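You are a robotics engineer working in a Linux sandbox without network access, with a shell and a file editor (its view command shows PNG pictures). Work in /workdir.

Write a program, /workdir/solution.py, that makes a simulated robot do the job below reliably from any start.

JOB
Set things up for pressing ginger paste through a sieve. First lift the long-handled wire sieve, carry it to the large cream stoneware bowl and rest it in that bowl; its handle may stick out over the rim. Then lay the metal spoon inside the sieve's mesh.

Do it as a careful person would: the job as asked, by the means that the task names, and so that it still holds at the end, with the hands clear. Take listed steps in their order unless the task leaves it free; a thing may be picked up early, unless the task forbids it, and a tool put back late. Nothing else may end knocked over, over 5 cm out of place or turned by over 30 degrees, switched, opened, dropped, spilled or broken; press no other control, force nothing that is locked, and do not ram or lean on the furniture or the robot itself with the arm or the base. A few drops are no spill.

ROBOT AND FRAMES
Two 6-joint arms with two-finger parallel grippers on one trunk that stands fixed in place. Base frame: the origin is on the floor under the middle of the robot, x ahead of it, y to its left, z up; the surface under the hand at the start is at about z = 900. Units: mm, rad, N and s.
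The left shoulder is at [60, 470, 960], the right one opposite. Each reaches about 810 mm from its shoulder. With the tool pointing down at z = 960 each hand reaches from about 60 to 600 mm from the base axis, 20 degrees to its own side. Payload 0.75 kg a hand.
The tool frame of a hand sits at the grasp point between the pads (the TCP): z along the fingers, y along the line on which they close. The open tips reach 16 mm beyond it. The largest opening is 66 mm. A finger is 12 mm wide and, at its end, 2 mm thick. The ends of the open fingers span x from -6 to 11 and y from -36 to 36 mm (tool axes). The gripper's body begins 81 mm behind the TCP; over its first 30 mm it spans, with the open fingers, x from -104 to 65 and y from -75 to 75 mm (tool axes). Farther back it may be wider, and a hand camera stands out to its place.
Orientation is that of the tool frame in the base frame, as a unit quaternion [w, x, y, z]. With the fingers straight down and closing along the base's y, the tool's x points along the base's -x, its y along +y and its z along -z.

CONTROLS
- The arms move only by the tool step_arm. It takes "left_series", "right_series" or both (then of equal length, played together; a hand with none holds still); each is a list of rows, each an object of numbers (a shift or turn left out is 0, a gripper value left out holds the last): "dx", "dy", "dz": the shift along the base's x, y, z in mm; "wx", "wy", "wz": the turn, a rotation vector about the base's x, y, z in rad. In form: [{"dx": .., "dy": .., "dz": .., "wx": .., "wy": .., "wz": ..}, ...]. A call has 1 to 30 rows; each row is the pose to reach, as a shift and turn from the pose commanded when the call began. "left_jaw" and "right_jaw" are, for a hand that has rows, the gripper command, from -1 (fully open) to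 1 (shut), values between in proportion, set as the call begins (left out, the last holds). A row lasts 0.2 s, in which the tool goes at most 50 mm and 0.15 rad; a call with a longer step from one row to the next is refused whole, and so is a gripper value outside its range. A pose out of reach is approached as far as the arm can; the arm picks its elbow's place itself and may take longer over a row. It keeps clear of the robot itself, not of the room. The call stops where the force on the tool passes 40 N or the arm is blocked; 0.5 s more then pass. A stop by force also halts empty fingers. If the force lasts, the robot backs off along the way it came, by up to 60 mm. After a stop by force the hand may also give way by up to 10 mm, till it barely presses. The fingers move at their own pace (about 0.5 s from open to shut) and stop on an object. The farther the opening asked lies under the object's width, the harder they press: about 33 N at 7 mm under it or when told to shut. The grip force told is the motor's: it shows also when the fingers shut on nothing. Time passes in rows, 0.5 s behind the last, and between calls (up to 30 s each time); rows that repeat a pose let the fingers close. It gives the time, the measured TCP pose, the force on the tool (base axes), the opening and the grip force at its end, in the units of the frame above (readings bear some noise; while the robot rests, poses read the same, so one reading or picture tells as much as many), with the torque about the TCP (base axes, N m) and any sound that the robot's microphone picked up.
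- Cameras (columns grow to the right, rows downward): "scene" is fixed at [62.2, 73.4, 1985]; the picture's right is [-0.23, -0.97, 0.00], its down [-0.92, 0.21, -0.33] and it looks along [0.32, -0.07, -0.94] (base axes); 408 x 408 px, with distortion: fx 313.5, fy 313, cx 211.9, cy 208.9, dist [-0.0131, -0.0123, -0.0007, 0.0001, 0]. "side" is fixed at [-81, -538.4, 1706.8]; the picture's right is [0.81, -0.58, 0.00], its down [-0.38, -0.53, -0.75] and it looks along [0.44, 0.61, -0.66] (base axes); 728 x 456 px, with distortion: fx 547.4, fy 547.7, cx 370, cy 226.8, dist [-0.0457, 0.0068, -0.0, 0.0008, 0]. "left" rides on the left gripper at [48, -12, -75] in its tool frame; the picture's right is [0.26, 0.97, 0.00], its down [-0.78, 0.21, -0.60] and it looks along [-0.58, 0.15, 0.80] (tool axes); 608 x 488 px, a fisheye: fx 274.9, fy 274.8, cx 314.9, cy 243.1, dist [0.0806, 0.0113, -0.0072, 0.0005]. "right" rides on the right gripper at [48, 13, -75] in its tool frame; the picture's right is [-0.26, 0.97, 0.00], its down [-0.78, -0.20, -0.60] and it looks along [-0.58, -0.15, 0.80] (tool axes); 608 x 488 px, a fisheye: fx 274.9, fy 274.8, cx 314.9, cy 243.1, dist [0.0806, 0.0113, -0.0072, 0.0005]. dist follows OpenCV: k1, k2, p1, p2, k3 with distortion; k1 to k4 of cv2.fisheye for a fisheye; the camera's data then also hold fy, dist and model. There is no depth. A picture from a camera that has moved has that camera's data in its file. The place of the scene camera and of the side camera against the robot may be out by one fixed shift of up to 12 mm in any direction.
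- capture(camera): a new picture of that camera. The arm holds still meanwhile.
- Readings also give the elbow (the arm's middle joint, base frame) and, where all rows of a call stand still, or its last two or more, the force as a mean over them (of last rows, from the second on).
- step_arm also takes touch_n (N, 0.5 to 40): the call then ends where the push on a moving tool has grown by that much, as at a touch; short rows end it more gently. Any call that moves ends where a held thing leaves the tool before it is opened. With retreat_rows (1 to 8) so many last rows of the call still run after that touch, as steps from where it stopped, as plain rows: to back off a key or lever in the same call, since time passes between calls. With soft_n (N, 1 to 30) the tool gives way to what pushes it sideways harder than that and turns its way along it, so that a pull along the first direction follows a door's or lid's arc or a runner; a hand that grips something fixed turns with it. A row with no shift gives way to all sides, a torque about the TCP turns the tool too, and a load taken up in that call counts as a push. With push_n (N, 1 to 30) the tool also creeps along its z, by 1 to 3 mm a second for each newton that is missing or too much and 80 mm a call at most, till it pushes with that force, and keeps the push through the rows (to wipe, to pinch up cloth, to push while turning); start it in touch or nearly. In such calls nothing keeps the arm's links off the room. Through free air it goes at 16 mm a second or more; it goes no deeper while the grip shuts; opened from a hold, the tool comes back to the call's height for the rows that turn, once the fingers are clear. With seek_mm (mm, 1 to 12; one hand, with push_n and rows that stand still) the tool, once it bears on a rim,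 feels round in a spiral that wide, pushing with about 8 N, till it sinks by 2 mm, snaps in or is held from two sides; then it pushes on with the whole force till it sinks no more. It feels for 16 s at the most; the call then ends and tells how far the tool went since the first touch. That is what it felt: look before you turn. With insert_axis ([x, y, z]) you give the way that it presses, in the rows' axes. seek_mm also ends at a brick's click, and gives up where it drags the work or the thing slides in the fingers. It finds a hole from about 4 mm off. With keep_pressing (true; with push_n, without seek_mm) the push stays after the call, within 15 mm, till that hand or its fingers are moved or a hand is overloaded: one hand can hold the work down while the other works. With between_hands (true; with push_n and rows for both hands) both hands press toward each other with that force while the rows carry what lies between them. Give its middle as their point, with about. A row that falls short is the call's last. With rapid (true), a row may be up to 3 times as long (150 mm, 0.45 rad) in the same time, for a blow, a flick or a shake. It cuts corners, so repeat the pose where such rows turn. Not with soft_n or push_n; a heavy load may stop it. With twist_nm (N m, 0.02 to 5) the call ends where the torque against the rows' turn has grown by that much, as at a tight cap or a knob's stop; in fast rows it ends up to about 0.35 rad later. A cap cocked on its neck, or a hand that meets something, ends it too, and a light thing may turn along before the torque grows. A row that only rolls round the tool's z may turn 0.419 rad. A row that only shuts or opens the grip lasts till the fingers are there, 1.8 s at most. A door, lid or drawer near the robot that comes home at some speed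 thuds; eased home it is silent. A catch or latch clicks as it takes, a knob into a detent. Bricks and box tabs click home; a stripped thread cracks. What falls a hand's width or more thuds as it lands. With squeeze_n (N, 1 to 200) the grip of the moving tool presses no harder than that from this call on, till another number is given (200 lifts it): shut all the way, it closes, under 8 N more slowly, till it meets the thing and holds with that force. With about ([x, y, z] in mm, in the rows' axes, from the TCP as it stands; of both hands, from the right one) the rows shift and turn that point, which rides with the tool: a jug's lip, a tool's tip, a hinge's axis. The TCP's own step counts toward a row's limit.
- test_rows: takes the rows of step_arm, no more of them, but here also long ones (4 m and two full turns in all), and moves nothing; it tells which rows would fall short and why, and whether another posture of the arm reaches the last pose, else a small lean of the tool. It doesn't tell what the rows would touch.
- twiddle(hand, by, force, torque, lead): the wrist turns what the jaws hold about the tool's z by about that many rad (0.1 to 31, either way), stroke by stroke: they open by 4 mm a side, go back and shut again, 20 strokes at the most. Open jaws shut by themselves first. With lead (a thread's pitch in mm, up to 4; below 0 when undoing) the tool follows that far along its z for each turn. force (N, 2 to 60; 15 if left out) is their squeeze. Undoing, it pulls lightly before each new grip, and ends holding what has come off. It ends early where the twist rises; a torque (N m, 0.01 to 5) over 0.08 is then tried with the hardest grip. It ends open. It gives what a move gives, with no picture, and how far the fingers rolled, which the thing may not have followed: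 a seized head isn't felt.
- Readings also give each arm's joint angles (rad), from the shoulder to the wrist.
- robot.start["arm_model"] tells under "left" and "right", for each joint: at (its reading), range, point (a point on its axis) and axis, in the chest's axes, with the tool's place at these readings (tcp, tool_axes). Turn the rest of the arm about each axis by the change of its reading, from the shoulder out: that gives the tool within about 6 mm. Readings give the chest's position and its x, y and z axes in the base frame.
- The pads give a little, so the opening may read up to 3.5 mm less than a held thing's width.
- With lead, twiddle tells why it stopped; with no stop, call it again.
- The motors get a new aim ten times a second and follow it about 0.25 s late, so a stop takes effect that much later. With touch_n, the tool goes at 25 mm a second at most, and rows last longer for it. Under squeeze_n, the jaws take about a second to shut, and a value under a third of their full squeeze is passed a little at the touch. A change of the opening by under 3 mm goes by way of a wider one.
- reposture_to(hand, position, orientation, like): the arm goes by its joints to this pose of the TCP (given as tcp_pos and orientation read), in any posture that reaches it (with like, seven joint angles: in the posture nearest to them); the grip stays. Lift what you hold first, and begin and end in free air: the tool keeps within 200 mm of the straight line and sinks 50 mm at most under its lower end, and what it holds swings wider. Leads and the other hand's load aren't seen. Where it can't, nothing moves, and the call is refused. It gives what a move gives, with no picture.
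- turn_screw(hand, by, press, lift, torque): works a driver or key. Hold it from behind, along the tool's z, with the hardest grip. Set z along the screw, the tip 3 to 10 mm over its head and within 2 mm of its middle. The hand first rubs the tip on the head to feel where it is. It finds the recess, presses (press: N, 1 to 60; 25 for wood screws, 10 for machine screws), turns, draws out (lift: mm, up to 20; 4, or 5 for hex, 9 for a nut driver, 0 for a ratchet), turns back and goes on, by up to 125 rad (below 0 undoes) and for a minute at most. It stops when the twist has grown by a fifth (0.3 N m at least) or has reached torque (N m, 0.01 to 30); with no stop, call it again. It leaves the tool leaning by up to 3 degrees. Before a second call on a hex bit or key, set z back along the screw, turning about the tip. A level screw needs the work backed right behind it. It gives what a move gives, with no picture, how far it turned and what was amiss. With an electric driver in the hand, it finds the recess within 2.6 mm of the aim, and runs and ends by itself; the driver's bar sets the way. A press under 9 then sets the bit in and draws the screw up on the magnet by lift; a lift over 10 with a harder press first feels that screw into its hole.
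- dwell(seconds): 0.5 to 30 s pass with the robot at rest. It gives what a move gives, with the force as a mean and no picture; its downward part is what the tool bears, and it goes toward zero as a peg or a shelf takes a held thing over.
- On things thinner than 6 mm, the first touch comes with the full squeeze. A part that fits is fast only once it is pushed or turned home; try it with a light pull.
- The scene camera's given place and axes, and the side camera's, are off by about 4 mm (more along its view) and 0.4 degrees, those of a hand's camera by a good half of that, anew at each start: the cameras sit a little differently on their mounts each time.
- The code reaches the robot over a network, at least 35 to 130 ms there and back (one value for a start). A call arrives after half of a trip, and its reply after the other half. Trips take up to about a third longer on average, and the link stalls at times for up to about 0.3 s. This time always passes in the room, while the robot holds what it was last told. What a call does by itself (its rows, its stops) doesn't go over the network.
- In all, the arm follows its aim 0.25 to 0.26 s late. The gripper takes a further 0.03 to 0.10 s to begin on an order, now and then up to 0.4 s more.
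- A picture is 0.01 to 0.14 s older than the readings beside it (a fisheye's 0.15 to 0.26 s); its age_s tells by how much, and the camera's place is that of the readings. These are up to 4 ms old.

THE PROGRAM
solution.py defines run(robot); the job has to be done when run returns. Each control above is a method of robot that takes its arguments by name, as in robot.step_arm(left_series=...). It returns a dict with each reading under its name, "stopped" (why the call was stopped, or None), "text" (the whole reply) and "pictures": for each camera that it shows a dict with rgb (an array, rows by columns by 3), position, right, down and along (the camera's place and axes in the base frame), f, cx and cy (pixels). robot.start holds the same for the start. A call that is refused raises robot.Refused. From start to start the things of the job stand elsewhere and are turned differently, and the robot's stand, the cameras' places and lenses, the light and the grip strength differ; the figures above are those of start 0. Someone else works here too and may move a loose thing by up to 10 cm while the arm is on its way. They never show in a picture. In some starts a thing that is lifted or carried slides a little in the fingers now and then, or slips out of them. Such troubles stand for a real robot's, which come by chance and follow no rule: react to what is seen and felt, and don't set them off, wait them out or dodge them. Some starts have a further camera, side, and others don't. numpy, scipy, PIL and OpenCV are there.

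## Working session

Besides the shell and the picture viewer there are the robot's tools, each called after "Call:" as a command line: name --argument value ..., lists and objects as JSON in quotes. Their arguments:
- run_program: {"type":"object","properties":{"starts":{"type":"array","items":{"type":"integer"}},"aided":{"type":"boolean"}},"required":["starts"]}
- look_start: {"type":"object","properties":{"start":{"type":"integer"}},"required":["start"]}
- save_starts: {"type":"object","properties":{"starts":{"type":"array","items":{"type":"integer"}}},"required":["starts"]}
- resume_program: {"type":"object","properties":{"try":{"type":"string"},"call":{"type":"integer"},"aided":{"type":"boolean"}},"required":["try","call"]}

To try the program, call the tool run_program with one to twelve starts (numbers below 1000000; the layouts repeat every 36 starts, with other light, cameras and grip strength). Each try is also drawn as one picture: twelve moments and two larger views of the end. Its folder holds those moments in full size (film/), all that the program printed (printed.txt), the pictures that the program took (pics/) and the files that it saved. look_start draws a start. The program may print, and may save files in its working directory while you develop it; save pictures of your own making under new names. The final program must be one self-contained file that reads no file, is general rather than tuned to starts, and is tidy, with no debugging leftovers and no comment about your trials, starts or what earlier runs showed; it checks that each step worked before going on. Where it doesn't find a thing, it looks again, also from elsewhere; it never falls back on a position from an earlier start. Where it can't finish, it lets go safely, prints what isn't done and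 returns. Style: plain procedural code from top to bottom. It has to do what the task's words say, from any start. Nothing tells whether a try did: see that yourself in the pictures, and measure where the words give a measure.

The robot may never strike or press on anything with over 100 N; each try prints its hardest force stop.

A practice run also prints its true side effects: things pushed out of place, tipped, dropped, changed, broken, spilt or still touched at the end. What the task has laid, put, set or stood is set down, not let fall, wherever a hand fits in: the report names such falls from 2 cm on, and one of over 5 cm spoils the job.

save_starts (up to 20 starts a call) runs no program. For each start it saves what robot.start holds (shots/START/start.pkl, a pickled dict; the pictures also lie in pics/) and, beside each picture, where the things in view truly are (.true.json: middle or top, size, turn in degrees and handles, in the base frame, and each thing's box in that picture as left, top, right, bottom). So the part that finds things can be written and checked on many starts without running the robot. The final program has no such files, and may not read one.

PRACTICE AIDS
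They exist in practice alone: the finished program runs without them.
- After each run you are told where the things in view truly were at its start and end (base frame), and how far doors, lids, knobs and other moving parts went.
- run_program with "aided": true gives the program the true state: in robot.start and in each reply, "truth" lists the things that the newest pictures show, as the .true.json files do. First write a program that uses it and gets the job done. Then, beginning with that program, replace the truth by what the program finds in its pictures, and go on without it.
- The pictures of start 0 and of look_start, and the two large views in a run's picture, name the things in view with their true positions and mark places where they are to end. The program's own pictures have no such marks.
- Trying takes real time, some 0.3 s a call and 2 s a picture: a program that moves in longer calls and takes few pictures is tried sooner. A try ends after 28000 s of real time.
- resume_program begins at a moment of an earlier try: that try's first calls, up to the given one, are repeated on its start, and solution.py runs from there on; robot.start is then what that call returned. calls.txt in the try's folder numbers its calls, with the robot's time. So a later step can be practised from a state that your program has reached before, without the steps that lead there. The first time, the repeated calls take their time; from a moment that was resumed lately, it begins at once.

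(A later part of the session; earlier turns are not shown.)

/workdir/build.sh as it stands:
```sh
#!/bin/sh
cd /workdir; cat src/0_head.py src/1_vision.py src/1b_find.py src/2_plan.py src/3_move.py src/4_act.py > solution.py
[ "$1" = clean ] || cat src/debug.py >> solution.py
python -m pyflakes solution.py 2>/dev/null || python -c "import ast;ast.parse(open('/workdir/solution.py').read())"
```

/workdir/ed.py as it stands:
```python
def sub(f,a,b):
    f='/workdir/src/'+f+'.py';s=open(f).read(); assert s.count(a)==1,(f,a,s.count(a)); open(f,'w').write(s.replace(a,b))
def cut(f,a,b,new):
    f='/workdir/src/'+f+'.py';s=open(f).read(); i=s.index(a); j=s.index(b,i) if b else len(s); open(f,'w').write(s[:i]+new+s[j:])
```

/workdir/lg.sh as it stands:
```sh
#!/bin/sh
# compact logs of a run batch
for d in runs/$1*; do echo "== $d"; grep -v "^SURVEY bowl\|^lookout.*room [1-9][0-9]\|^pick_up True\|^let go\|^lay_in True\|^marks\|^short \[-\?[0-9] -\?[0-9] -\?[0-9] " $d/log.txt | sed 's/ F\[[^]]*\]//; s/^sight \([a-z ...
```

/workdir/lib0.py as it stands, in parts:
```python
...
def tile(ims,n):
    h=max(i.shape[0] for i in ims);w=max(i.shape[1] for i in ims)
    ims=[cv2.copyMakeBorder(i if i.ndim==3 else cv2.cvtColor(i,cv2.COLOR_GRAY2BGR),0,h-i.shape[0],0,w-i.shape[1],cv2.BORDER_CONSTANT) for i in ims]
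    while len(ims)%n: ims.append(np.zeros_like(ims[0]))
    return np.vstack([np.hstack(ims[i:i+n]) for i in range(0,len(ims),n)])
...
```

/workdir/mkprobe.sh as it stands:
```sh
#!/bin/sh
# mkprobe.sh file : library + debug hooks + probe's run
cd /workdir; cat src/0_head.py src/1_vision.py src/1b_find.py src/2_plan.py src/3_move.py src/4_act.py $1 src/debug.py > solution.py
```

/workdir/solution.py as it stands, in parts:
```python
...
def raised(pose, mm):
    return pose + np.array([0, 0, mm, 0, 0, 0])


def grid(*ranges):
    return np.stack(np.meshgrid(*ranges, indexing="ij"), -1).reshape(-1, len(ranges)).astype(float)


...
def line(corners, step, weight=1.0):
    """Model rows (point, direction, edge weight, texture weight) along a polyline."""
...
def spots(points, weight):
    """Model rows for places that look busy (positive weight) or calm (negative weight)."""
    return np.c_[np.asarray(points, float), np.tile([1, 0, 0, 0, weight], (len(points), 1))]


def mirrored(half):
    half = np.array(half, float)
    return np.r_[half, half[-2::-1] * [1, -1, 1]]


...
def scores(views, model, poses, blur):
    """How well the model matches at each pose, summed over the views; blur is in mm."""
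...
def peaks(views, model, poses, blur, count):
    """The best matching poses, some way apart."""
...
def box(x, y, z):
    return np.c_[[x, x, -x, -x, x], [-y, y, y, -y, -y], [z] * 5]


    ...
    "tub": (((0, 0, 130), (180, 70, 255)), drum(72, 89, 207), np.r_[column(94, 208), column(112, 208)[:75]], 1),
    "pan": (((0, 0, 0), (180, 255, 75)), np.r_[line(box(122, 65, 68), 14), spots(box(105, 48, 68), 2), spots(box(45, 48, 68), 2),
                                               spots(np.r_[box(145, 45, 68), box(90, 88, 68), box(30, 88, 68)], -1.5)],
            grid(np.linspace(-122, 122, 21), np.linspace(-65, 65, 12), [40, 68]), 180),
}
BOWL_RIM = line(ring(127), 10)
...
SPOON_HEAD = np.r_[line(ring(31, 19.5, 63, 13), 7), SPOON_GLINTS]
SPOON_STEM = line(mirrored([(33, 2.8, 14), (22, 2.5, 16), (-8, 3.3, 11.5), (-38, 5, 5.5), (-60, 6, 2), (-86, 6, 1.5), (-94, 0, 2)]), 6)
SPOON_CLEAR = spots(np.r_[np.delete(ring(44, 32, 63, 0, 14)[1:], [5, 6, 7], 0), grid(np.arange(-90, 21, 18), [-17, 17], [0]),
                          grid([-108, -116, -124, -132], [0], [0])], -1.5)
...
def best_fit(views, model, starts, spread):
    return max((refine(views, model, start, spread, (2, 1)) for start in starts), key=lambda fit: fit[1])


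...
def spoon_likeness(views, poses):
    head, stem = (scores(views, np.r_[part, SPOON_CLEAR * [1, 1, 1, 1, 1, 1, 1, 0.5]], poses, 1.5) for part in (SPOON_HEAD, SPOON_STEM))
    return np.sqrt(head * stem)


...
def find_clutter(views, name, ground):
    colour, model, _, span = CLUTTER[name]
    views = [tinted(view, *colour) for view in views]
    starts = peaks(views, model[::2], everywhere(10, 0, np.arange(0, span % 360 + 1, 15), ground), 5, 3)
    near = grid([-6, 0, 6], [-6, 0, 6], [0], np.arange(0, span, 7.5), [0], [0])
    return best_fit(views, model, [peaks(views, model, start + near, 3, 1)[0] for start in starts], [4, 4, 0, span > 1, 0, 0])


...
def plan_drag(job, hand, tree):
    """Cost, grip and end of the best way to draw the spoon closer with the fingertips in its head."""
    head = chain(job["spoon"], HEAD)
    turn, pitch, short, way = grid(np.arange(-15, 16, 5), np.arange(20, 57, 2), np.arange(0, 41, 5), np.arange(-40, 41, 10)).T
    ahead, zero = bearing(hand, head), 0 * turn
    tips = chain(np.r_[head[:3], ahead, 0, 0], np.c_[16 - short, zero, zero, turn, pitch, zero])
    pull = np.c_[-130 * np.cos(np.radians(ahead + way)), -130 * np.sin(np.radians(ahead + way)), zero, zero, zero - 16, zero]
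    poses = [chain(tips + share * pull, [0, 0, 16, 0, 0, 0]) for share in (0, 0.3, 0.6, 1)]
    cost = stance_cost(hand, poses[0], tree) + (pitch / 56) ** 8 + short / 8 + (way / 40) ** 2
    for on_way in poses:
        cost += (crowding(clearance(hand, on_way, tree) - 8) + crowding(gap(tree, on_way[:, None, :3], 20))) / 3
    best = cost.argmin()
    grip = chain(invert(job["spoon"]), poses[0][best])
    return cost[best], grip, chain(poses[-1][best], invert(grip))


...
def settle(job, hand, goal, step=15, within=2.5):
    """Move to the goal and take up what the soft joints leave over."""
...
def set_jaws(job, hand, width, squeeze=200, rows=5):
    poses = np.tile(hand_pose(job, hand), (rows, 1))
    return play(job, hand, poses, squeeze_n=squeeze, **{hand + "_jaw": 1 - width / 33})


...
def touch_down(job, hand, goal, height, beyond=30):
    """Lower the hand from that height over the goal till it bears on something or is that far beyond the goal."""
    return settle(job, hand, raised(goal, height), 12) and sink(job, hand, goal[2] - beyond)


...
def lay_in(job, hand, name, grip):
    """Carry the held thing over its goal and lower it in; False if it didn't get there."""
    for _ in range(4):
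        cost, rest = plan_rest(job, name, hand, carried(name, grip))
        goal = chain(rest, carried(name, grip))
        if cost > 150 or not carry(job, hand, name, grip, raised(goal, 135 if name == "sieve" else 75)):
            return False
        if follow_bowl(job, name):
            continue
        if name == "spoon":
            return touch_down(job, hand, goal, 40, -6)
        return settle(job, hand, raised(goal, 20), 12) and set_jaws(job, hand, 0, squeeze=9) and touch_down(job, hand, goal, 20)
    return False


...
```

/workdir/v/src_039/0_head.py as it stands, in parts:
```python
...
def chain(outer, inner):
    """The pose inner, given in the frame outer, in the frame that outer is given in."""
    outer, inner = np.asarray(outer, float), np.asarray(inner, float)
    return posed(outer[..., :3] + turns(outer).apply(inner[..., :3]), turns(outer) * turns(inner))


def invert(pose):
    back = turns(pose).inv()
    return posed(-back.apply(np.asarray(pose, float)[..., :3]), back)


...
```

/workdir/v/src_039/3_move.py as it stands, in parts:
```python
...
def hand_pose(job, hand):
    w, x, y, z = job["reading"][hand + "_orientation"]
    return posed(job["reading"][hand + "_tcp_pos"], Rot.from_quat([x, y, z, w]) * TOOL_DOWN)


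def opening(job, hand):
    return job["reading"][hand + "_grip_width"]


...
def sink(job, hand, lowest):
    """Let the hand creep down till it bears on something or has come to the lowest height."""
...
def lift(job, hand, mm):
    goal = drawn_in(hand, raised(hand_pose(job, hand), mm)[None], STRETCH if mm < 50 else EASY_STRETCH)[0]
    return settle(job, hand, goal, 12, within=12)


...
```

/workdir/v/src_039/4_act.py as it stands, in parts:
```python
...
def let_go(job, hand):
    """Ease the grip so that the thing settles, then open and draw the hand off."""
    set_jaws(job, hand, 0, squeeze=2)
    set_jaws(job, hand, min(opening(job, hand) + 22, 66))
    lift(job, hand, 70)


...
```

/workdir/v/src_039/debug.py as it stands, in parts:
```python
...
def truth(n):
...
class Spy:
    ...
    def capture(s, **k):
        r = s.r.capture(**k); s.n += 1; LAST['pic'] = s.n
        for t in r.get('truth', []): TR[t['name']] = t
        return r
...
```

View /workdir/runs/039_start136/film.png

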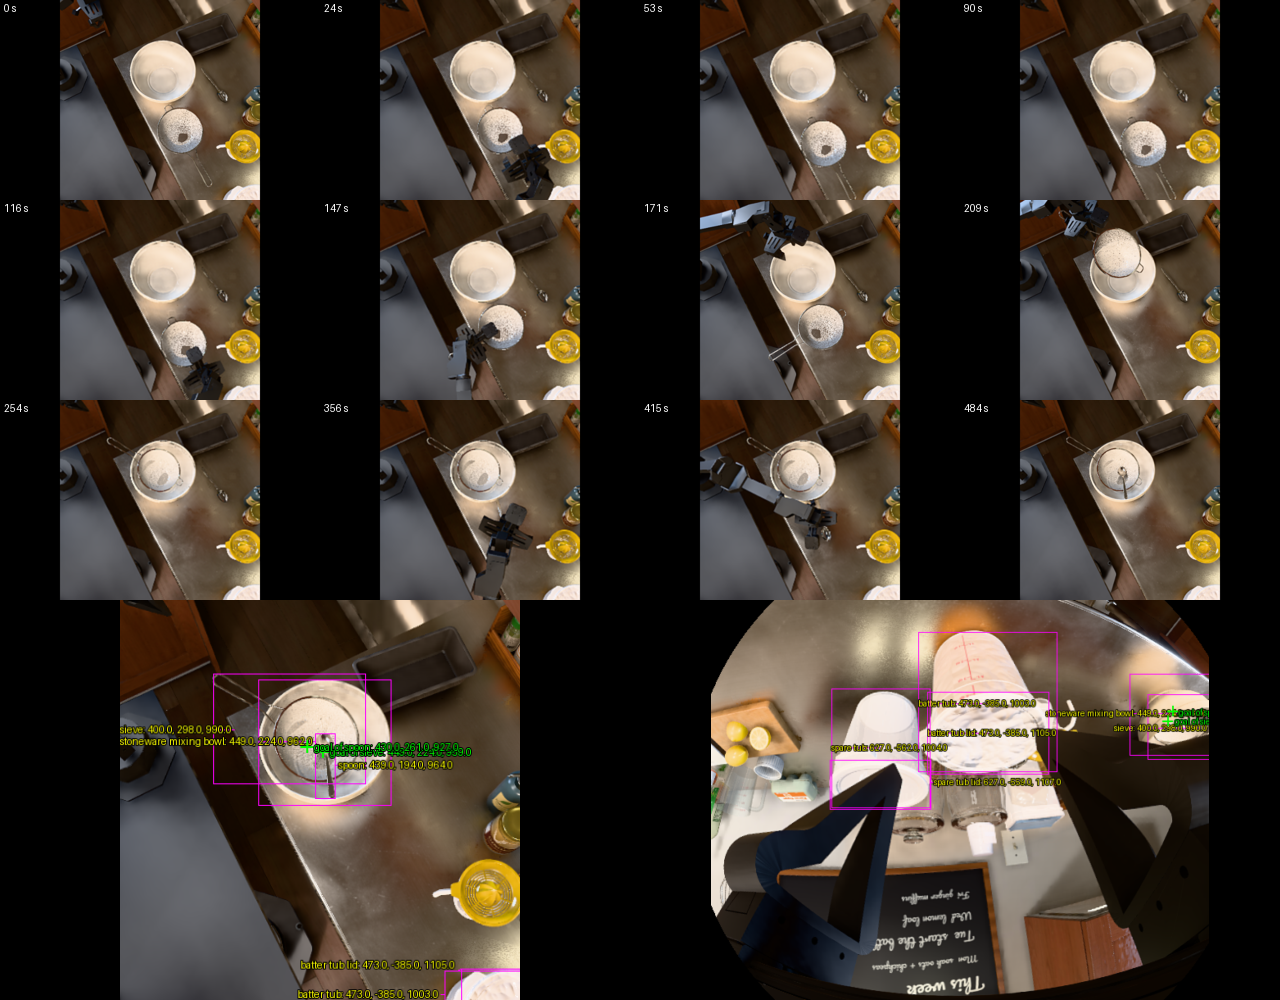

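```bash
cd /workdir && cat > e_tmp.py <<'EOF'
from ed import *
sub('1b_find','''SPOON_STEM = line(mirrored([(33, 2.8, 14), (22, 2.5, 16), (-8, 3.3, 11.5), (-38, 5, 5.5), (-60, 6, 2), (-86, 6, 1.5), (-94, 0, 2)]), 6)''',
'''SPOON_STEM = line(mirrored([(33, 2.8, 14), (22, 2.5, 16), (-8, 3.3, 11.5), (-38, 5, 5.5), (-60, 6, 2), (-86, 6, 1.5),
                            (-94, 0, 2)]), 6)''')
sub('1b_find','''    "pan": (((0, 0, 0), (180, 255, 75)), np.r_[line(box(122, 65, 68), 14), spots(box(105, 48, 68), 2), spots(box(45, 48, 68), 2),
                                               spots(np.r_[box(145, 45, 68), box(90, 88, 68), box(30, 88, 68)], -1.5)],
''','''    "pan": (((0, 0, 0), (180, 255, 75)),
            np.r_[line(box(122, 65, 68), 14), spots(box(105, 48, 68), 2), spots(box(45, 48, 68), 2),
                  spots(np.r_[box(145, 45, 68), box(90, 88, 68), box(30, 88, 68)], -1.5)],
''')
sub('1b_find','''    head, stem = (scores(views, np.r_[part, SPOON_CLEAR * [1, 1, 1, 1, 1, 1, 1, 0.5]], poses, 1.5) for part in (SPOON_HEAD, SPOON_STEM))
''','''    clear = SPOON_CLEAR * [1, 1, 1, 1, 1, 1, 1, 0.5]
    head, stem = (scores(views, np.r_[part, clear], poses, 1.5) for part in (SPOON_HEAD, SPOON_STEM))
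''')
sub('1b_find','''    return best_fit(views, model, [peaks(views, model, start + near, 3, 1)[0] for start in starts], [4, 4, 0, span > 1, 0, 0])
''','''    starts = [peaks(views, model, start + near, 3, 1)[0] for start in starts]
    return best_fit(views, model, starts, [4, 4, 0, span > 1, 0, 0])
''')
sub('2_plan','''    turn, pitch, short, way = grid(np.arange(-15, 16, 5), np.arange(20, 57, 2), np.arange(0, 41, 5), np.arange(-40, 41, 10)).T
''','''    turn, pitch, short, way = grid(range(-15, 16, 5), range(20, 57, 2), range(0, 41, 5), range(-40, 41, 10)).T
''')
sub('4_act','''        return settle(job, hand, raised(goal, 20), 12) and set_jaws(job, hand, 0, squeeze=9) and touch_down(job, hand, goal, 20)
''','''        return (settle(job, hand, raised(goal, 20), 12) and set_jaws(job, hand, 0, squeeze=9)
                and touch_down(job, hand, goal, 20))
''')
EOF
python e_tmp.py; ./build.sh clean; cp solution.py v/sol_clean_040.py
```

```text
(no output)
```

Call:
run_program --starts '[1008,1009,1012,1013,1014,1015,1016,1017,1018,1019]'

```text
start 1008: the program ran to its end; ended at 274 s after 148 calls; force stops 0; side effects: none; picture: runs/040_start1008/film.png
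truly, at the start (base frame, mm): sieve middle [339.0, -202.0, 946.0], turned -87.0 degrees; stoneware mixing bowl middle [357.0, 147.0, 962.0], turned -174.0 degrees; spoon middle [587.0, -62.0, 909.0], turned 19.0 degrees; yellow citrus reamer middle [524.0, -337.0, 1030.0], turned -90.0 degrees; batter tub lid middle [423.0, -535.0, 1105.0], turned -90.0 degrees; juicer cup middle [516.0, -336.0, 961.0], turned -90.0 degrees; gold jar lid middle [644.0, -253.0, 1022.0], turned -70.0 degrees; batter tub middle [423.0, -535.0, 1003.0], turned -90.0 degrees; hand soap pump middle [675.0, -186.0, 1091.0], slid to -0.0 (shut 0.0, open 12.0); ginger paste jar middle [644.0, -253.0, 962.0], turned -70.0 degrees
truly, at the end (base frame, mm): sieve middle [283.0, 91.0, 991.0], turned -145.0 degrees; stoneware mixing bowl middle [355.0, 146.0, 962.0], turned -170.0 degrees; spoon middle [309.0, 106.0, 985.0], turned 38.0 degrees; batter tub lid middle [423.0, -535.0, 1105.0], turned -90.0 degrees; batter tub middle [423.0, -535.0, 1003.0], turned -90.0 degrees; yellow citrus reamer middle [524.0, -337.0, 1030.0], turned -90.0 degrees; spare tub lid middle [577.0, -709.0, 1107.0], turned -90.0 degrees; juicer cup middle [516.0, -336.0, 961.0], turned -90.0 degrees
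truly, parts that move: hand soap pump slides from 0 (shut) to 12 (open) mm: -0 at the start, -0 to -0 on the way, -0 at the end; front lid clip turns from 0 (shut) to 110 (open) degrees: 0 at the start, 0 to 0 on the way, 0 at the end; left lid clip turns from 0 (shut) to 110 (open) degrees: 0 at the start, 0 to 0 on the way, 0 at the end
Done: the sieve rests in the bowl and the spoon lies in its mesh.

start 1009: the program ran to its end; ended at 188 s after 103 calls; force stops 0; side effects: none; picture: runs/040_start1009/film.png
truly, at the start (base frame, mm): sieve middle [350.0, -230.0, 946.0], turned -90.0 degrees; stoneware mixing bowl middle [400.0, 70.0, 962.0], turned -90.0 degrees; spoon middle [579.0, -81.0, 909.0], turned -94.0 degrees; yellow citrus reamer middle [524.0, -337.0, 1030.0], turned -90.0 degrees; batter tub lid middle [423.0, -535.0, 1105.0], turned -90.0 degrees; juicer cup middle [516.0, -337.0, 961.0], turned -90.0 degrees; gold jar lid middle [644.0, -253.0, 1022.0], turned -70.0 degrees; hand soap pump middle [675.0, -186.0, 1091.0], slid to -0.0 (shut 0.0, open 12.0); batter tub middle [423.0, -535.0, 1003.0], turned -90.0 degrees; ginger paste jar middle [644.0, -253.0, 962.0], turned -70.0 degrees
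truly, at the end (base frame, mm): sieve middle [314.0, 44.0, 990.0], turned -162.0 degrees; stoneware mixing bowl middle [400.0, 70.0, 962.0], turned -90.0 degrees; spoon middle [403.0, 92.0, 964.0], turned -152.0 degrees; batter tub lid middle [423.0, -535.0, 1105.0], turned -90.0 degrees; batter tub middle [423.0, -535.0, 1003.0], turned -90.0 degrees; yellow citrus reamer middle [524.0, -337.0, 1030.0], turned -90.0 degrees; spare tub lid middle [577.0, -709.0, 1107.0], turned -90.0 degrees; juicer cup middle [516.0, -337.0, 961.0], turned -90.0 degrees
truly, parts that move: hand soap pump slides from 0 (shut) to 12 (open) mm: -0 at the start, -0 to -0 on the way, -0 at the end; front lid clip turns from 0 (shut) to 110 (open) degrees: 0 at the start, 0 to 0 on the way, 0 at the end; left lid clip turns from 0 (shut) to 110 (open) degrees: 0 at the start, 0 to 0 on the way, 0 at the end
Done: the sieve rests in the bowl and the spoon lies in its mesh.

start 1012: the program ran to its end; ended at 187 s after 107 calls; force stops 0; side effects: none; picture: runs/040_start1012/film.png
truly, at the start (base frame, mm): sieve middle [350.0, -230.0, 946.0], turned -90.0 degrees; stoneware mixing bowl middle [367.0, 115.0, 962.0], turned 172.0 degrees; spoon middle [515.0, -140.0, 909.0], turned -74.0 degrees; yellow citrus reamer middle [524.0, -337.0, 1030.0], turned -90.0 degrees; batter tub lid middle [423.0, -535.0, 1105.0], turned -90.0 degrees; juicer cup middle [516.0, -337.0, 961.0], turned -90.0 degrees; batter tub middle [423.0, -535.0, 1003.0], turned -90.0 degrees; gold jar lid middle [644.0, -253.0, 1022.0], turned -70.0 degrees; hand soap pump middle [675.0, -186.0, 1091.0], slid to -0.0 (shut 0.0, open 12.0)
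truly, at the end (base frame, mm): sieve middle [292.0, 66.0, 990.0], turned -148.0 degrees; stoneware mixing bowl middle [367.0, 115.0, 962.0], turned 172.0 degrees; spoon middle [354.0, 147.0, 967.0], turned -96.0 degrees; batter tub lid middle [423.0, -535.0, 1105.0], turned -90.0 degrees; batter tub middle [423.0, -535.0, 1003.0], turned -90.0 degrees; yellow citrus reamer middle [524.0, -337.0, 1030.0], turned -90.0 degrees; spare tub lid middle [577.0, -709.0, 1107.0], turned -90.0 degrees; juicer cup middle [516.0, -337.0, 961.0], turned -90.0 degrees
truly, parts that move: hand soap pump slides from 0 (shut) to 12 (open) mm: -0 at the start, -0 to -0 on the way, -0 at the end; front lid clip turns from 0 (shut) to 110 (open) degrees: 0 at the start, 0 to 0 on the way, 0 at the end; left lid clip turns from 0 (shut) to 110 (open) degrees: 0 at the start, 0 to 0 on the way, 0 at the end
Done: the sieve rests in the bowl and the spoon lies in its mesh.

start 1013: the program ran to its end; ended at 230 s after 130 calls; force stops 0; side effects: none; picture: runs/040_start1013/film.png
truly, at the start (base frame, mm): sieve middle [350.0, -230.0, 946.0], turned -90.0 degrees; stoneware mixing bowl middle [400.0, 70.0, 962.0], turned -90.0 degrees; spoon middle [582.0, -112.0, 909.0], turned 180.0 degrees; batter tub lid middle [423.0, -535.0, 1105.0], turned -90.0 degrees; yellow citrus reamer middle [524.0, -337.0, 1030.0], turned -90.0 degrees; juicer cup middle [516.0, -337.0, 961.0], turned -90.0 degrees; batter tub middle [423.0, -535.0, 1003.0], turned -90.0 degrees; gold jar lid middle [644.0, -253.0, 1022.0], turned -70.0 degrees; hand soap pump middle [675.0, -186.0, 1091.0], slid to -0.0 (shut 0.0, open 12.0); ginger paste jar middle [644.0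, -253.0, 962.0], turned -70.0 degrees; steel milk jug middle [619.0, -386.0, 947.0], turned -150.0 degrees
truly, at the end (base frame, mm): sieve middle [311.0, 44.0, 991.0], turned -162.0 degrees; stoneware mixing bowl middle [399.0, 69.0, 962.0], turned -88.0 degrees; spoon middle [404.0, 82.0, 964.0], turned -145.0 degrees; batter tub lid middle [423.0, -535.0, 1105.0], turned -90.0 degrees; batter tub middle [423.0, -535.0, 1003.0], turned -90.0 degrees; yellow citrus reamer middle [524.0, -337.0, 1030.0], turned -90.0 degrees; spare tub lid middle [577.0, -709.0, 1107.0], turned -90.0 degrees; juicer cup middle [516.0, -337.0, 961.0], turned -90.0 degrees
truly, parts that move: hand soap pump slides from 0 (shut) to 12 (open) mm: -0 at the start, -0 to -0 on the way, -0 at the end; front lid clip turns from 0 (shut) to 110 (open) degrees: 0 at the start, 0 to 0 on the way, 0 at the end; left lid clip turns from 0 (shut) to 110 (open) degrees: 0 at the start, 0 to 0 on the way, 0 at the end
Done: the sieve rests in the bowl and the spoon lies in its mesh.

start 1014: the program ran to its end; ended at 194 s after 116 calls; force stops 0; side effects: sieve was let fall 2 cm into its place; picture: runs/040_start1014/film.png
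truly, at the start (base frame, mm): sieve middle [400.0, -280.0, 946.0], turned -90.0 degrees; stoneware mixing bowl middle [450.0, 20.0, 962.0], turned -90.0 degrees; spoon middle [647.0, -118.0, 909.0], turned 85.0 degrees; yellow citrus reamer middle [574.0, -387.0, 1030.0], turned -90.0 degrees; juicer cup middle [566.0, -386.0, 961.0], turned -90.0 degrees; batter tub lid middle [473.0, -585.0, 1105.0], turned -90.0 degrees
truly, at the end (base frame, mm): sieve middle [365.0, 18.0, 989.0], turned -172.0 degrees; stoneware mixing bowl middle [450.0, 20.0, 962.0], turned -90.0 degrees; spoon middle [418.0, -11.0, 977.0], turned 68.0 degrees; batter tub lid middle [473.0, -585.0, 1105.0], turned -90.0 degrees; batter tub middle [473.0, -585.0, 1003.0], turned -90.0 degrees; yellow citrus reamer middle [574.0, -387.0, 1030.0], turned -90.0 degrees; juicer cup middle [566.0, -386.0, 961.0], turned -90.0 degrees
truly, parts that move: hand soap pump slides from 0 (shut) to 12 (open) mm: -0 at the start, -0 to -0 on the way, -0 at the end; front lid clip turns from 0 (shut) to 110 (open) degrees: 0 at the start, 0 to 0 on the way, 0 at the end; left lid clip turns from 0 (shut) to 110 (open) degrees: 0 at the start, 0 to 0 on the way, 0 at the end
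Done: the sieve rests in the bowl and the spoon lies in its mesh.

start 1015: the program ran to its end; ended at 212 s after 109 calls; force stops 0; side effects: none; picture: runs/040_start1015/film.png
truly, at the start (base frame, mm): sieve middle [350.0, -230.0, 946.0], turned -90.0 degrees; stoneware mixing bowl middle [360.0, 114.0, 962.0], turned -86.0 degrees; spoon middle [585.0, -90.0, 909.0], turned -75.0 degrees; yellow citrus reamer middle [524.0, -337.0, 1030.0], turned -90.0 degrees; batter tub lid middle [423.0, -535.0, 1105.0], turned -90.0 degrees; juicer cup middle [516.0, -337.0, 961.0], turned -90.0 degrees; gold jar lid middle [644.0, -253.0, 1022.0], turned -70.0 degrees; hand soap pump middle [675.0, -186.0, 1091.0], slid to -0.0 (shut 0.0, open 12.0); batter tub middle [423.0, -535.0, 1003.0], turned -90.0 degrees; ginger paste jar middle [644.0, -253.0, 962.0], turned -70.0 degrees
truly, at the end (base frame, mm): sieve middle [283.0, 74.0, 991.0], turned -149.0 degrees; stoneware mixing bowl middle [360.0, 114.0, 962.0], turned -86.0 degrees; spoon middle [359.0, 143.0, 963.0], turned -139.0 degrees; batter tub lid middle [423.0, -535.0, 1105.0], turned -90.0 degrees; batter tub middle [423.0, -535.0, 1003.0], turned -90.0 degrees; yellow citrus reamer middle [524.0, -337.0, 1030.0], turned -90.0 degrees; spare tub lid middle [577.0, -709.0, 1107.0], turned -90.0 degrees; juicer cup middle [516.0, -337.0, 961.0], turned -90.0 degrees
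truly, parts that move: hand soap pump slides from 0 (shut) to 12 (open) mm: -0 at the start, -0 to -0 on the way, -0 at the end; front lid clip turns from 0 (shut) to 110 (open) degrees: 0 at the start, 0 to 0 on the way, 0 at the end; left lid clip turns from 0 (shut) to 110 (open) degrees: 0 at the start, 0 to 0 on the way, 0 at the end
Done: the sieve rests in the bowl and the spoon lies in its mesh.

start 1016: the program ran to its end; ended at 305 s after 161 calls; force stops 0; side effects: none; picture: runs/040_start1016/film.png
truly, at the start (base frame, mm): sieve middle [350.0, -230.0, 946.0], turned -90.0 degrees; stoneware mixing bowl middle [375.0, 138.0, 962.0], turned 83.0 degrees; spoon middle [592.0, -68.0, 909.0], turned 78.0 degrees; yellow citrus reamer middle [524.0, -337.0, 1030.0], turned -90.0 degrees; juicer cup middle [516.0, -336.0, 961.0], turned -90.0 degrees; batter tub lid middle [423.0, -535.0, 1105.0], turned -90.0 degrees; hand soap pump middle [675.0, -186.0, 1091.0], slid to -0.0 (shut 0.0, open 12.0); gold jar lid middle [644.0, -253.0, 1022.0], turned -70.0 degrees; batter tub middle [423.0, -535.0, 1003.0], turned -90.0 degrees; ginger paste jar middle [644.0, -253.0, 962.0], turned -70.0 degrees
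truly, at the end (base frame, mm): sieve middle [301.0, 84.0, 990.0], turned -140.0 degrees; stoneware mixing bowl middle [373.0, 137.0, 962.0], turned 85.0 degrees; spoon middle [325.0, 101.0, 985.0], turned 41.0 degrees; batter tub lid middle [423.0, -535.0, 1105.0], turned -90.0 degrees; batter tub middle [423.0, -535.0, 1003.0], turned -90.0 degrees; yellow citrus reamer middle [524.0, -337.0, 1030.0], turned -90.0 degrees; spare tub lid middle [577.0, -709.0, 1107.0], turned -90.0 degrees; juicer cup middle [516.0, -336.0, 961.0], turned -90.0 degrees
truly, parts that move: hand soap pump slides from 0 (shut) to 12 (open) mm: -0 at the start, -0 to -0 on the way, -0 at the end; front lid clip turns from 0 (shut) to 110 (open) degrees: 0 at the start, 0 to 0 on the way, 0 at the end; left lid clip turns from 0 (shut) to 110 (open) degrees: 0 at the start, 0 to 0 on the way, 0 at the end
Done: the sieve rests in the bowl and the spoon lies in its mesh.

start 1017: the program ran to its end; ended at 305 s after 158 calls; force stops 0; side effects: none; picture: runs/040_start1017/film.png
truly, at the start (base frame, mm): sieve middle [350.0, -280.0, 946.0], turned -90.0 degrees; stoneware mixing bowl middle [400.0, 20.0, 962.0], turned -90.0 degrees; spoon middle [588.0, -164.0, 909.0], turned 179.0 degrees; batter tub lid middle [423.0, -585.0, 1105.0], turned -90.0 degrees; yellow citrus reamer middle [524.0, -387.0, 1030.0], turned -90.0 degrees; juicer cup middle [516.0, -386.0, 961.0], turned -90.0 degrees; batter tub middle [423.0, -585.0, 1003.0], turned -90.0 degrees; gold jar lid middle [644.0, -303.0, 1022.0], turned -70.0 degrees; hand soap pump middle [675.0, -236.0, 1091.0], slid to -0.0 (shut 0.0, open 12.0); ginger paste jar middle [644.0,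 -303.0, 962.0], turned -70.0 degrees
truly, at the end (base frame, mm): sieve middle [309.0, 10.0, 991.0], turned -175.0 degrees; stoneware mixing bowl middle [400.0, 20.0, 962.0], turned -90.0 degrees; spoon middle [405.0, 50.0, 965.0], turned -115.0 degrees; batter tub lid middle [423.0, -585.0, 1105.0], turned -90.0 degrees; batter tub middle [423.0, -585.0, 1003.0], turned -90.0 degrees; yellow citrus reamer middle [524.0, -387.0, 1030.0], turned -90.0 degrees; juicer cup middle [516.0, -386.0, 961.0], turned -90.0 degrees; spare tub lid middle [577.0, -759.0, 1107.0], turned -90.0 degrees
truly, parts that move: hand soap pump slides from 0 (shut) to 12 (open) mm: -0 at the start, -0 to -0 on the way, -0 at the end; front lid clip turns from 0 (shut) to 110 (open) degrees: 0 at the start, 0 to 0 on the way, 0 at the end; left lid clip turns from 0 (shut) to 110 (open) degrees: 0 at the start, 0 to 0 on the way, 0 at the end
Done: the sieve rests in the bowl and the spoon lies in its mesh.

start 1018: the program ran to its end; ended at 887 s after 431 calls; force stops 0; side effects: sieve was let fall 2 cm into its place; picture: runs/040_start1018/film.png
truly, at the start (base frame, mm): sieve middle [350.0, -130.0, 946.0], turned -90.0 degrees; stoneware mixing bowl middle [400.0, 170.0, 962.0], turned -90.0 degrees; spoon middle [509.0, -68.0, 909.0], turned 110.0 degrees; batter tub lid middle [423.0, -435.0, 1105.0], turned -90.0 degrees; batter tub middle [423.0, -435.0, 1003.0], turned -90.0 degrees; spare tub lid middle [577.0, -609.0, 1107.0], turned -90.0 degrees; spare tub middle [577.0, -612.0, 1004.0], turned -90.0 degrees; yellow citrus reamer middle [524.0, -237.0, 1030.0], turned -90.0 degrees; juicer cup middle [516.0, -236.0, 961.0],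 turned -90.0 degrees; steel milk jug middle [619.0, -286.0, 947.0], turned -150.0 degrees
truly, at the end (base frame, mm): sieve middle [332.0, 122.0, 989.0], turned -142.0 degrees; stoneware mixing bowl middle [398.0, 171.0, 962.0], turned -92.0 degrees; spoon middle [359.0, -88.0, 909.0], turned -81.0 degrees; batter tub lid middle [423.0, -435.0, 1105.0], turned -90.0 degrees; batter tub middle [423.0, -435.0, 1003.0], turned -90.0 degrees; spare tub lid middle [577.0, -609.0, 1107.0], turned -90.0 degrees; spare tub middle [577.0, -612.0, 1004.0], turned -90.0 degrees; yellow citrus reamer middle [524.0, -237.0, 1030.0], turned -90.0 degrees; juicer cup middle [516.0, -236.0, 961.0], turned -90.0 degrees
truly, parts that move: hand soap pump slides from 0 (shut) to 12 (open) mm: -0 at the start, -0 to -0 on the way, -0 at the end; front lid clip turns from 0 (shut) to 110 (open) degrees: 0 at the start, 0 to 0 on the way, 0 at the end; left lid clip turns from 0 (shut) to 110 (open) degrees: 0 at the start, 0 to 0 on the way, 0 at the end
Not done: the spoon is not in the sieve; it did not work out in sixteen goes

start 1019: the program ran to its end; ended at 290 s after 157 calls; force stops 0; side effects: none; picture: runs/040_start1019/film.png
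truly, at the start (base frame, mm): sieve middle [400.0, -230.0, 946.0], turned -90.0 degrees; stoneware mixing bowl middle [406.0, 114.0, 962.0], turned -87.0 degrees; spoon middle [580.0, -130.0, 909.0], turned 0.0 degrees; yellow citrus reamer middle [574.0, -337.0, 1030.0], turned -90.0 degrees; juicer cup middle [566.0, -337.0, 961.0], turned -90.0 degrees; batter tub lid middle [473.0, -535.0, 1105.0], turned -90.0 degrees; gold jar lid middle [694.0, -253.0, 1022.0], turned -70.0 degrees; hand soap pump middle [725.0, -186.0, 1091.0], slid to -0.0 (shut 0.0, open 12.0); batter tub middle [473.0, -535.0, 1003.0], turned -90.0 degrees
truly, at the end (base frame, mm): sieve middle [360.0, 86.0, 989.0], turned -148.0 degrees; stoneware mixing bowl middle [433.0, 128.0, 962.0], turned -87.0 degrees; spoon middle [383.0, 104.0, 984.0], turned 33.0 degrees; batter tub lid middle [473.0, -535.0, 1105.0], turned -90.0 degrees; batter tub middle [473.0, -535.0, 1003.0], turned -90.0 degrees; yellow citrus reamer middle [574.0, -337.0, 1030.0], turned -90.0 degrees; spare tub lid middle [627.0, -709.0, 1107.0], turned -90.0 degrees; juicer cup middle [566.0, -337.0, 961.0], turned -90.0 degrees
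truly, parts that move: hand soap pump slides from 0 (shut) to 12 (open) mm: -0 at the start, -0 to -0 on the way, -0 at the end; front lid clip turns from 0 (shut) to 110 (open) degrees: 0 at the start, 0 to 0 on the way, 0 at the end; left lid clip turns from 0 (shut) to 110 (open) degrees: 0 at the start, 0 to 0 on the way, 0 at the end
Done: the sieve rests in the bowl and the spoon lies in its mesh.
```

```bash
cd /workdir; cat > ends.py <<'EOF'
import sys,glob,cv2,numpy as np
from lib0 import tile
ims=[]
for d in sorted(glob.glob(f'runs/{sys.argv[1]}*')):
    f=[p for p in sorted(glob.glob(d+'/pics/*.png')) if p.endswith(('left.png','right.png'))][-1]
    im=cv2.imread(f)[0:400,100:500];im=cv2.resize(im,(280,280));cv2.putText(im,d[14:],(4,18),0,0.6,(0,255,255),2);ims.append(im)
cv2.imwrite('v/b.png',tile(ims,int(sys.argv[2])))
EOF
python ends.py 040 5; ./build.sh
```

```text
(no output)
```

View /workdir/v/b.png

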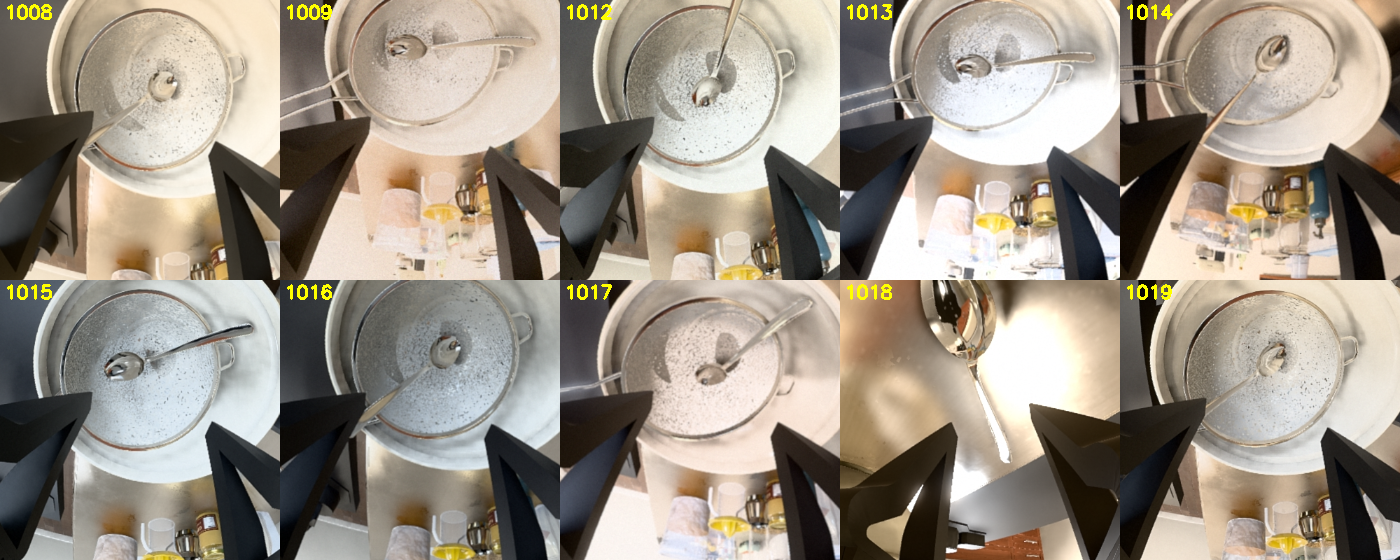

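Call:
run_program --starts '[1018,1019]' --aided true

```text
start 1018: the program ran to its end; ended at 198 s after 115 calls; force stops 0; side effects: sieve was let fall 4 cm into its place; picture: runs/041_start1018/film.png
truly, at the start (base frame, mm): sieve middle [350.0, -130.0, 946.0], turned -90.0 degrees; stoneware mixing bowl middle [400.0, 170.0, 962.0], turned -90.0 degrees; spoon middle [509.0, -68.0, 909.0], turned 110.0 degrees; batter tub lid middle [423.0, -435.0, 1105.0], turned -90.0 degrees; batter tub middle [423.0, -435.0, 1003.0], turned -90.0 degrees; spare tub lid middle [577.0, -609.0, 1107.0], turned -90.0 degrees; spare tub middle [577.0, -612.0, 1004.0], turned -90.0 degrees; yellow citrus reamer middle [524.0, -237.0, 1030.0], turned -90.0 degrees; juicer cup middle [516.0, -236.0, 961.0], turned -90.0 degrees; steel milk jug middle [619.0, -286.0, 947.0], turned -150.0 degrees
truly, at the end (base frame, mm): sieve middle [346.0, 108.0, 988.0], turned -136.0 degrees; stoneware mixing bowl middle [398.0, 168.0, 962.0], turned -87.0 degrees; spoon middle [370.0, 147.0, 986.0], turned -148.0 degrees; batter tub lid middle [423.0, -435.0, 1105.0], turned -90.0 degrees; batter tub middle [423.0, -435.0, 1003.0], turned -90.0 degrees; spare tub lid middle [577.0, -609.0, 1107.0], turned -90.0 degrees; spare tub middle [577.0, -612.0, 1004.0], turned -90.0 degrees; yellow citrus reamer middle [524.0, -237.0, 1030.0], turned -90.0 degrees
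truly, parts that move: hand soap pump slides from 0 (shut) to 12 (open) mm: -0 at the start, -0 to -0 on the way, -0 at the end; front lid clip turns from 0 (shut) to 110 (open) degrees: 0 at the start, 0 to 0 on the way, 0 at the end; left lid clip turns from 0 (shut) to 110 (open) degrees: 0 at the start, 0 to 0 on the way, 0 at the end
Done: the sieve rests in the bowl and the spoon lies in its mesh.

start 1019: the program ran to its end; ended at 287 s after 151 calls; force stops 0; side effects: sieve was let fall 2 cm into its place; picture: runs/041_start1019/film.png
truly, at the start (base frame, mm): sieve middle [400.0, -230.0, 946.0], turned -90.0 degrees; stoneware mixing bowl middle [406.0, 114.0, 962.0], turned -87.0 degrees; spoon middle [580.0, -130.0, 909.0], turned 0.0 degrees; yellow citrus reamer middle [574.0, -337.0, 1030.0], turned -90.0 degrees; juicer cup middle [566.0, -337.0, 961.0], turned -90.0 degrees; batter tub lid middle [473.0, -535.0, 1105.0], turned -90.0 degrees; gold jar lid middle [694.0, -253.0, 1022.0], turned -70.0 degrees; hand soap pump middle [725.0, -186.0, 1091.0], slid to -0.0 (shut 0.0, open 12.0); batter tub middle [473.0, -535.0, 1003.0], turned -90.0 degrees
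truly, at the end (base frame, mm): sieve middle [332.0, 71.0, 990.0], turned -149.0 degrees; stoneware mixing bowl middle [406.0, 114.0, 962.0], turned -87.0 degrees; spoon middle [354.0, 88.0, 985.0], turned 39.0 degrees; batter tub lid middle [473.0, -535.0, 1105.0], turned -90.0 degrees; batter tub middle [473.0, -535.0, 1003.0], turned -90.0 degrees; yellow citrus reamer middle [574.0, -337.0, 1030.0], turned -90.0 degrees; spare tub lid middle [627.0, -709.0, 1107.0], turned -90.0 degrees; juicer cup middle [566.0, -337.0, 961.0], turned -90.0 degrees
truly, parts that move: hand soap pump slides from 0 (shut) to 12 (open) mm: -0 at the start, -0 to -0 on the way, -0 at the end; front lid clip turns from 0 (shut) to 110 (open) degrees: 0 at the start, 0 to 0 on the way, 0 at the end; left lid clip turns from 0 (shut) to 110 (open) degrees: 0 at the start, 0 to 0 on the way, 0 at the end
Done: the sieve rests in the bowl and the spoon lies in its mesh.
```

```bash
cd /workdir; ./lg.sh 041_start1018 | grep -v "^short" | cut -c1-120 | head -48; ./lg.sh 041_start1019 "PLAN\|route\|follow\|light\|END\|STOP"
```

```text
== runs/041_start1018
SURVEY spoon 0.30 [15 -66 2 -0]
PLAN sieve cost 1.8 right [116 0 -7 180 25 0] via None
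rest cost 5.8 [387 159 998 -135 19 0] hand [308 80 1029 45 26 0]
  see bowl 0.69 err [2 -9 -6 2 -1 -3] pic 15
  see sieve 0.50 err [-8 -2 0 2 0 -3] pic 18
  see sieve 0.47 err [-6 11 0 2 -2 -1] pic 24
  see sieve 0.43 err [-7 7 0 3 -1 -1] pic 27
light t51 r [347 -174 957 92 31 1] w22.0 g12
sq200 in hand [107 1 -13 179 42 6] sieve [998 -90 11 4] t55 r [349 -174 1006 92 31 1] w21.2 g30
rest cost 5.4 [392 153 998 -140 19 0] hand [306 81 1029 40 26 -0]
route room 5 top 1184
follow True 0.59 | 0.55 held [106 4 -29 176 34 9] pic 40
rest cost 6.0 [404 156 998 -135 19 0] hand [325 77 1029 45 26 0]
follow False 0.61 | 0.57 held [107 5 -29 178 34 6] pic 46
touch True t81 r [327 80 1030 45 28 0] w19.4 g11 dz 0
SURVEY spoon 0.29 [-10 -19 -177 -0]
PLAN spoon cost 3.9 left [-12 0 16 10 40 14] via None
rest cost 0.6 [366 125 983 44 -36 0] hand [366 125 1003 44 5 -0]
  see sieve 0.37 err [6 8 2 2 -3 -7] pic 69
  see spoon 0.25 err [3 -3 -0 -176 -6 -3] pic 73
  see spoon 0.23 err [3 -1 -7 -173 -9 -4] pic 79
touch True t140 l [510 -61 917 -57 42 14] w41.8 g0 dz 1
shut t145 l [509 -62 914 -57 42 14] w5.5 g31
rest cost 0.6 [378 143 983 46 -36 0] hand [378 143 1003 46 4 -0]
follow False 0.51 | 0.49 held [8 12 13 153 38 48] pic 95
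touch True t168 l [378 143 999 47 5 0] w4.6 g27 dz -3
in mesh 0.40 sieve 0.31 pic 113
END sieve [394 159 996 -135 16 5] spoon [370 147 977 -148 41 43] bowl [398 168]
== runs/041_start1019
PLAN sieve cost 0.4 right [116 0 -7 180 22 0] via None
light t54 r [400 -269 960 90 28 -0] w21.4 g10
follow False 0.78 | 0.67 held [100 5 -14 180 40 0] pic 41
PLAN spoon cost 6.2 right [10 0 16 0 32 0] via [392 -151 900 -68 0 0]
PLAN spoon cost 2.3 left [0 0 16 0 44 0] via None
follow False 0.69 | 0.63 held [8 12 4 44 1 -93] pic 130
END sieve [392 109 997 -149 17 4] spoon [354 88 976 39 -54 52] bowl [406 114]
```

```bash
cd /workdir; cat > p8.py <<'EOF'
def run(robot):
    job={'robot':robot,'reading':robot.start};h='right'
    def rep(w):
        robot.capture(camera='scene');s=truth('sieve');b=truth('bowl');l=chain(invert(np.r_[b[:3],s[3],0,0]),s);t=chain(invert(np.r_[b[:3],s[3],0,0]),hand_pose(job,h))
        print(w,'tcp r%.0f z%.0f pitch %.0f'%(t[0],t[2],hand_pose(job,h)[4]),'w%.1f'%opening(job,h),'sieve',l[[0,1,2,4,5]],'bowl',b[:2])
    rep('start');b=truth('bowl')
    for r,th in PLAN:
        g=chain(np.r_[b[:3],YAW+180,0,0],[-r,0,16,0,th,0])
        settle(job,h,raised(g,45),12)
        if r==PLAN[0][0]: set_jaws(job,h,0,squeeze=9)
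        settle(job,h,raised(g,20),12);sink(job,h,g[2]-50);rep('r%d th%d'%(r,th))
        if (r,th)!=PLAN[-1]: lift(job,h,45)
    let_go(job,h);rep('end')
YAW=-125;PLAN=[(120,26),(110,30),(100,34),(90,38),(95,36)]
EOF
./mkprobe.sh p8.py
```

```text
(no output)
```

Call:
resume_program --try "041_start1018" --call 46 --aided true

```text
start 1018: the program ran to its end; ended at 147 s after 56 calls; force stops 0; side effects: none; picture: runs/042_start1018/film.png
truly, at the start (base frame, mm): sieve middle [350.0, -130.0, 946.0], turned -90.0 degrees; stoneware mixing bowl middle [400.0, 170.0, 962.0], turned -90.0 degrees; spoon middle [509.0, -68.0, 909.0], turned 110.0 degrees; batter tub lid middle [423.0, -435.0, 1105.0], turned -90.0 degrees; batter tub middle [423.0, -435.0, 1003.0], turned -90.0 degrees; spare tub lid middle [577.0, -609.0, 1107.0], turned -90.0 degrees; spare tub middle [577.0, -612.0, 1004.0], turned -90.0 degrees; yellow citrus reamer middle [524.0, -237.0, 1030.0], turned -90.0 degrees; juicer cup middle [516.0, -236.0, 961.0], turned -90.0 degrees; steel milk jug middle [619.0, -286.0, 947.0], turned -150.0 degrees
truly, at the end (base frame, mm): sieve middle [364.0, 129.0, 1002.0], turned -126.0 degrees; stoneware mixing bowl middle [399.0, 170.0, 962.0], turned -89.0 degrees; spoon middle [509.0, -68.0, 909.0], turned 110.0 degrees; hand soap pump middle [675.0, -86.0, 1091.0], slid to -0.0 (shut 0.0, open 12.0); yellow citrus reamer middle [524.0, -237.0, 1030.0], turned -90.0 degrees; loaf tin middle [660.0, 250.0, 935.0], turned -6.0 degrees; gold jar lid middle [644.0, -153.0, 1022.0], turned -70.0 degrees; juicer cup middle [516.0, -236.0, 961.0], turned -90.0 degrees; hand soap bottle middle [683.0, -90.0,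 986.0], turned -65.0 degrees; ginger paste jar middle [644.0, -153.0, 962.0], turned -70.0 degrees
truly, parts that move: hand soap pump slides from 0 (shut) to 12 (open) mm: -0 at the start, -0 to -0 on the way, -0 at the end; front lid clip turns from 0 (shut) to 110 (open) degrees: 0 at the start, 0 to 0 on the way, 0 at the end
start tcp r150 z140 pitch 36 w18.8 sieve [ 44.  23. 174.  -2.   1.] bowl [400. 170.]
r120 th26 tcp r117 z5 pitch 27 w19.4 sieve [ 6. -5. 20.  7.  8.] bowl [400. 170.]
r110 th30 tcp r107 z-5 pitch 30 w19.4 sieve [-4. -6. 16.  4.  8.] bowl [400. 170.]
r100 th34 tcp r103 z-7 pitch 36 w19.4 sieve [-4. -4. 26. -2.  7.] bowl [400. 170.]
r90 th38 tcp r91 z-14 pitch 40 w19.4 sieve [-14.  -4.  27.  -6.   7.] bowl [399. 170.]
r95 th36 tcp r95 z-13 pitch 37 w19.4 sieve [-12.  -5.  22.  -3.   6.] bowl [399. 170.]
end tcp r94 z60 pitch 41 w41.5 sieve [-13.  -6.   4.  -0.   4.] bowl [399. 170.]
```

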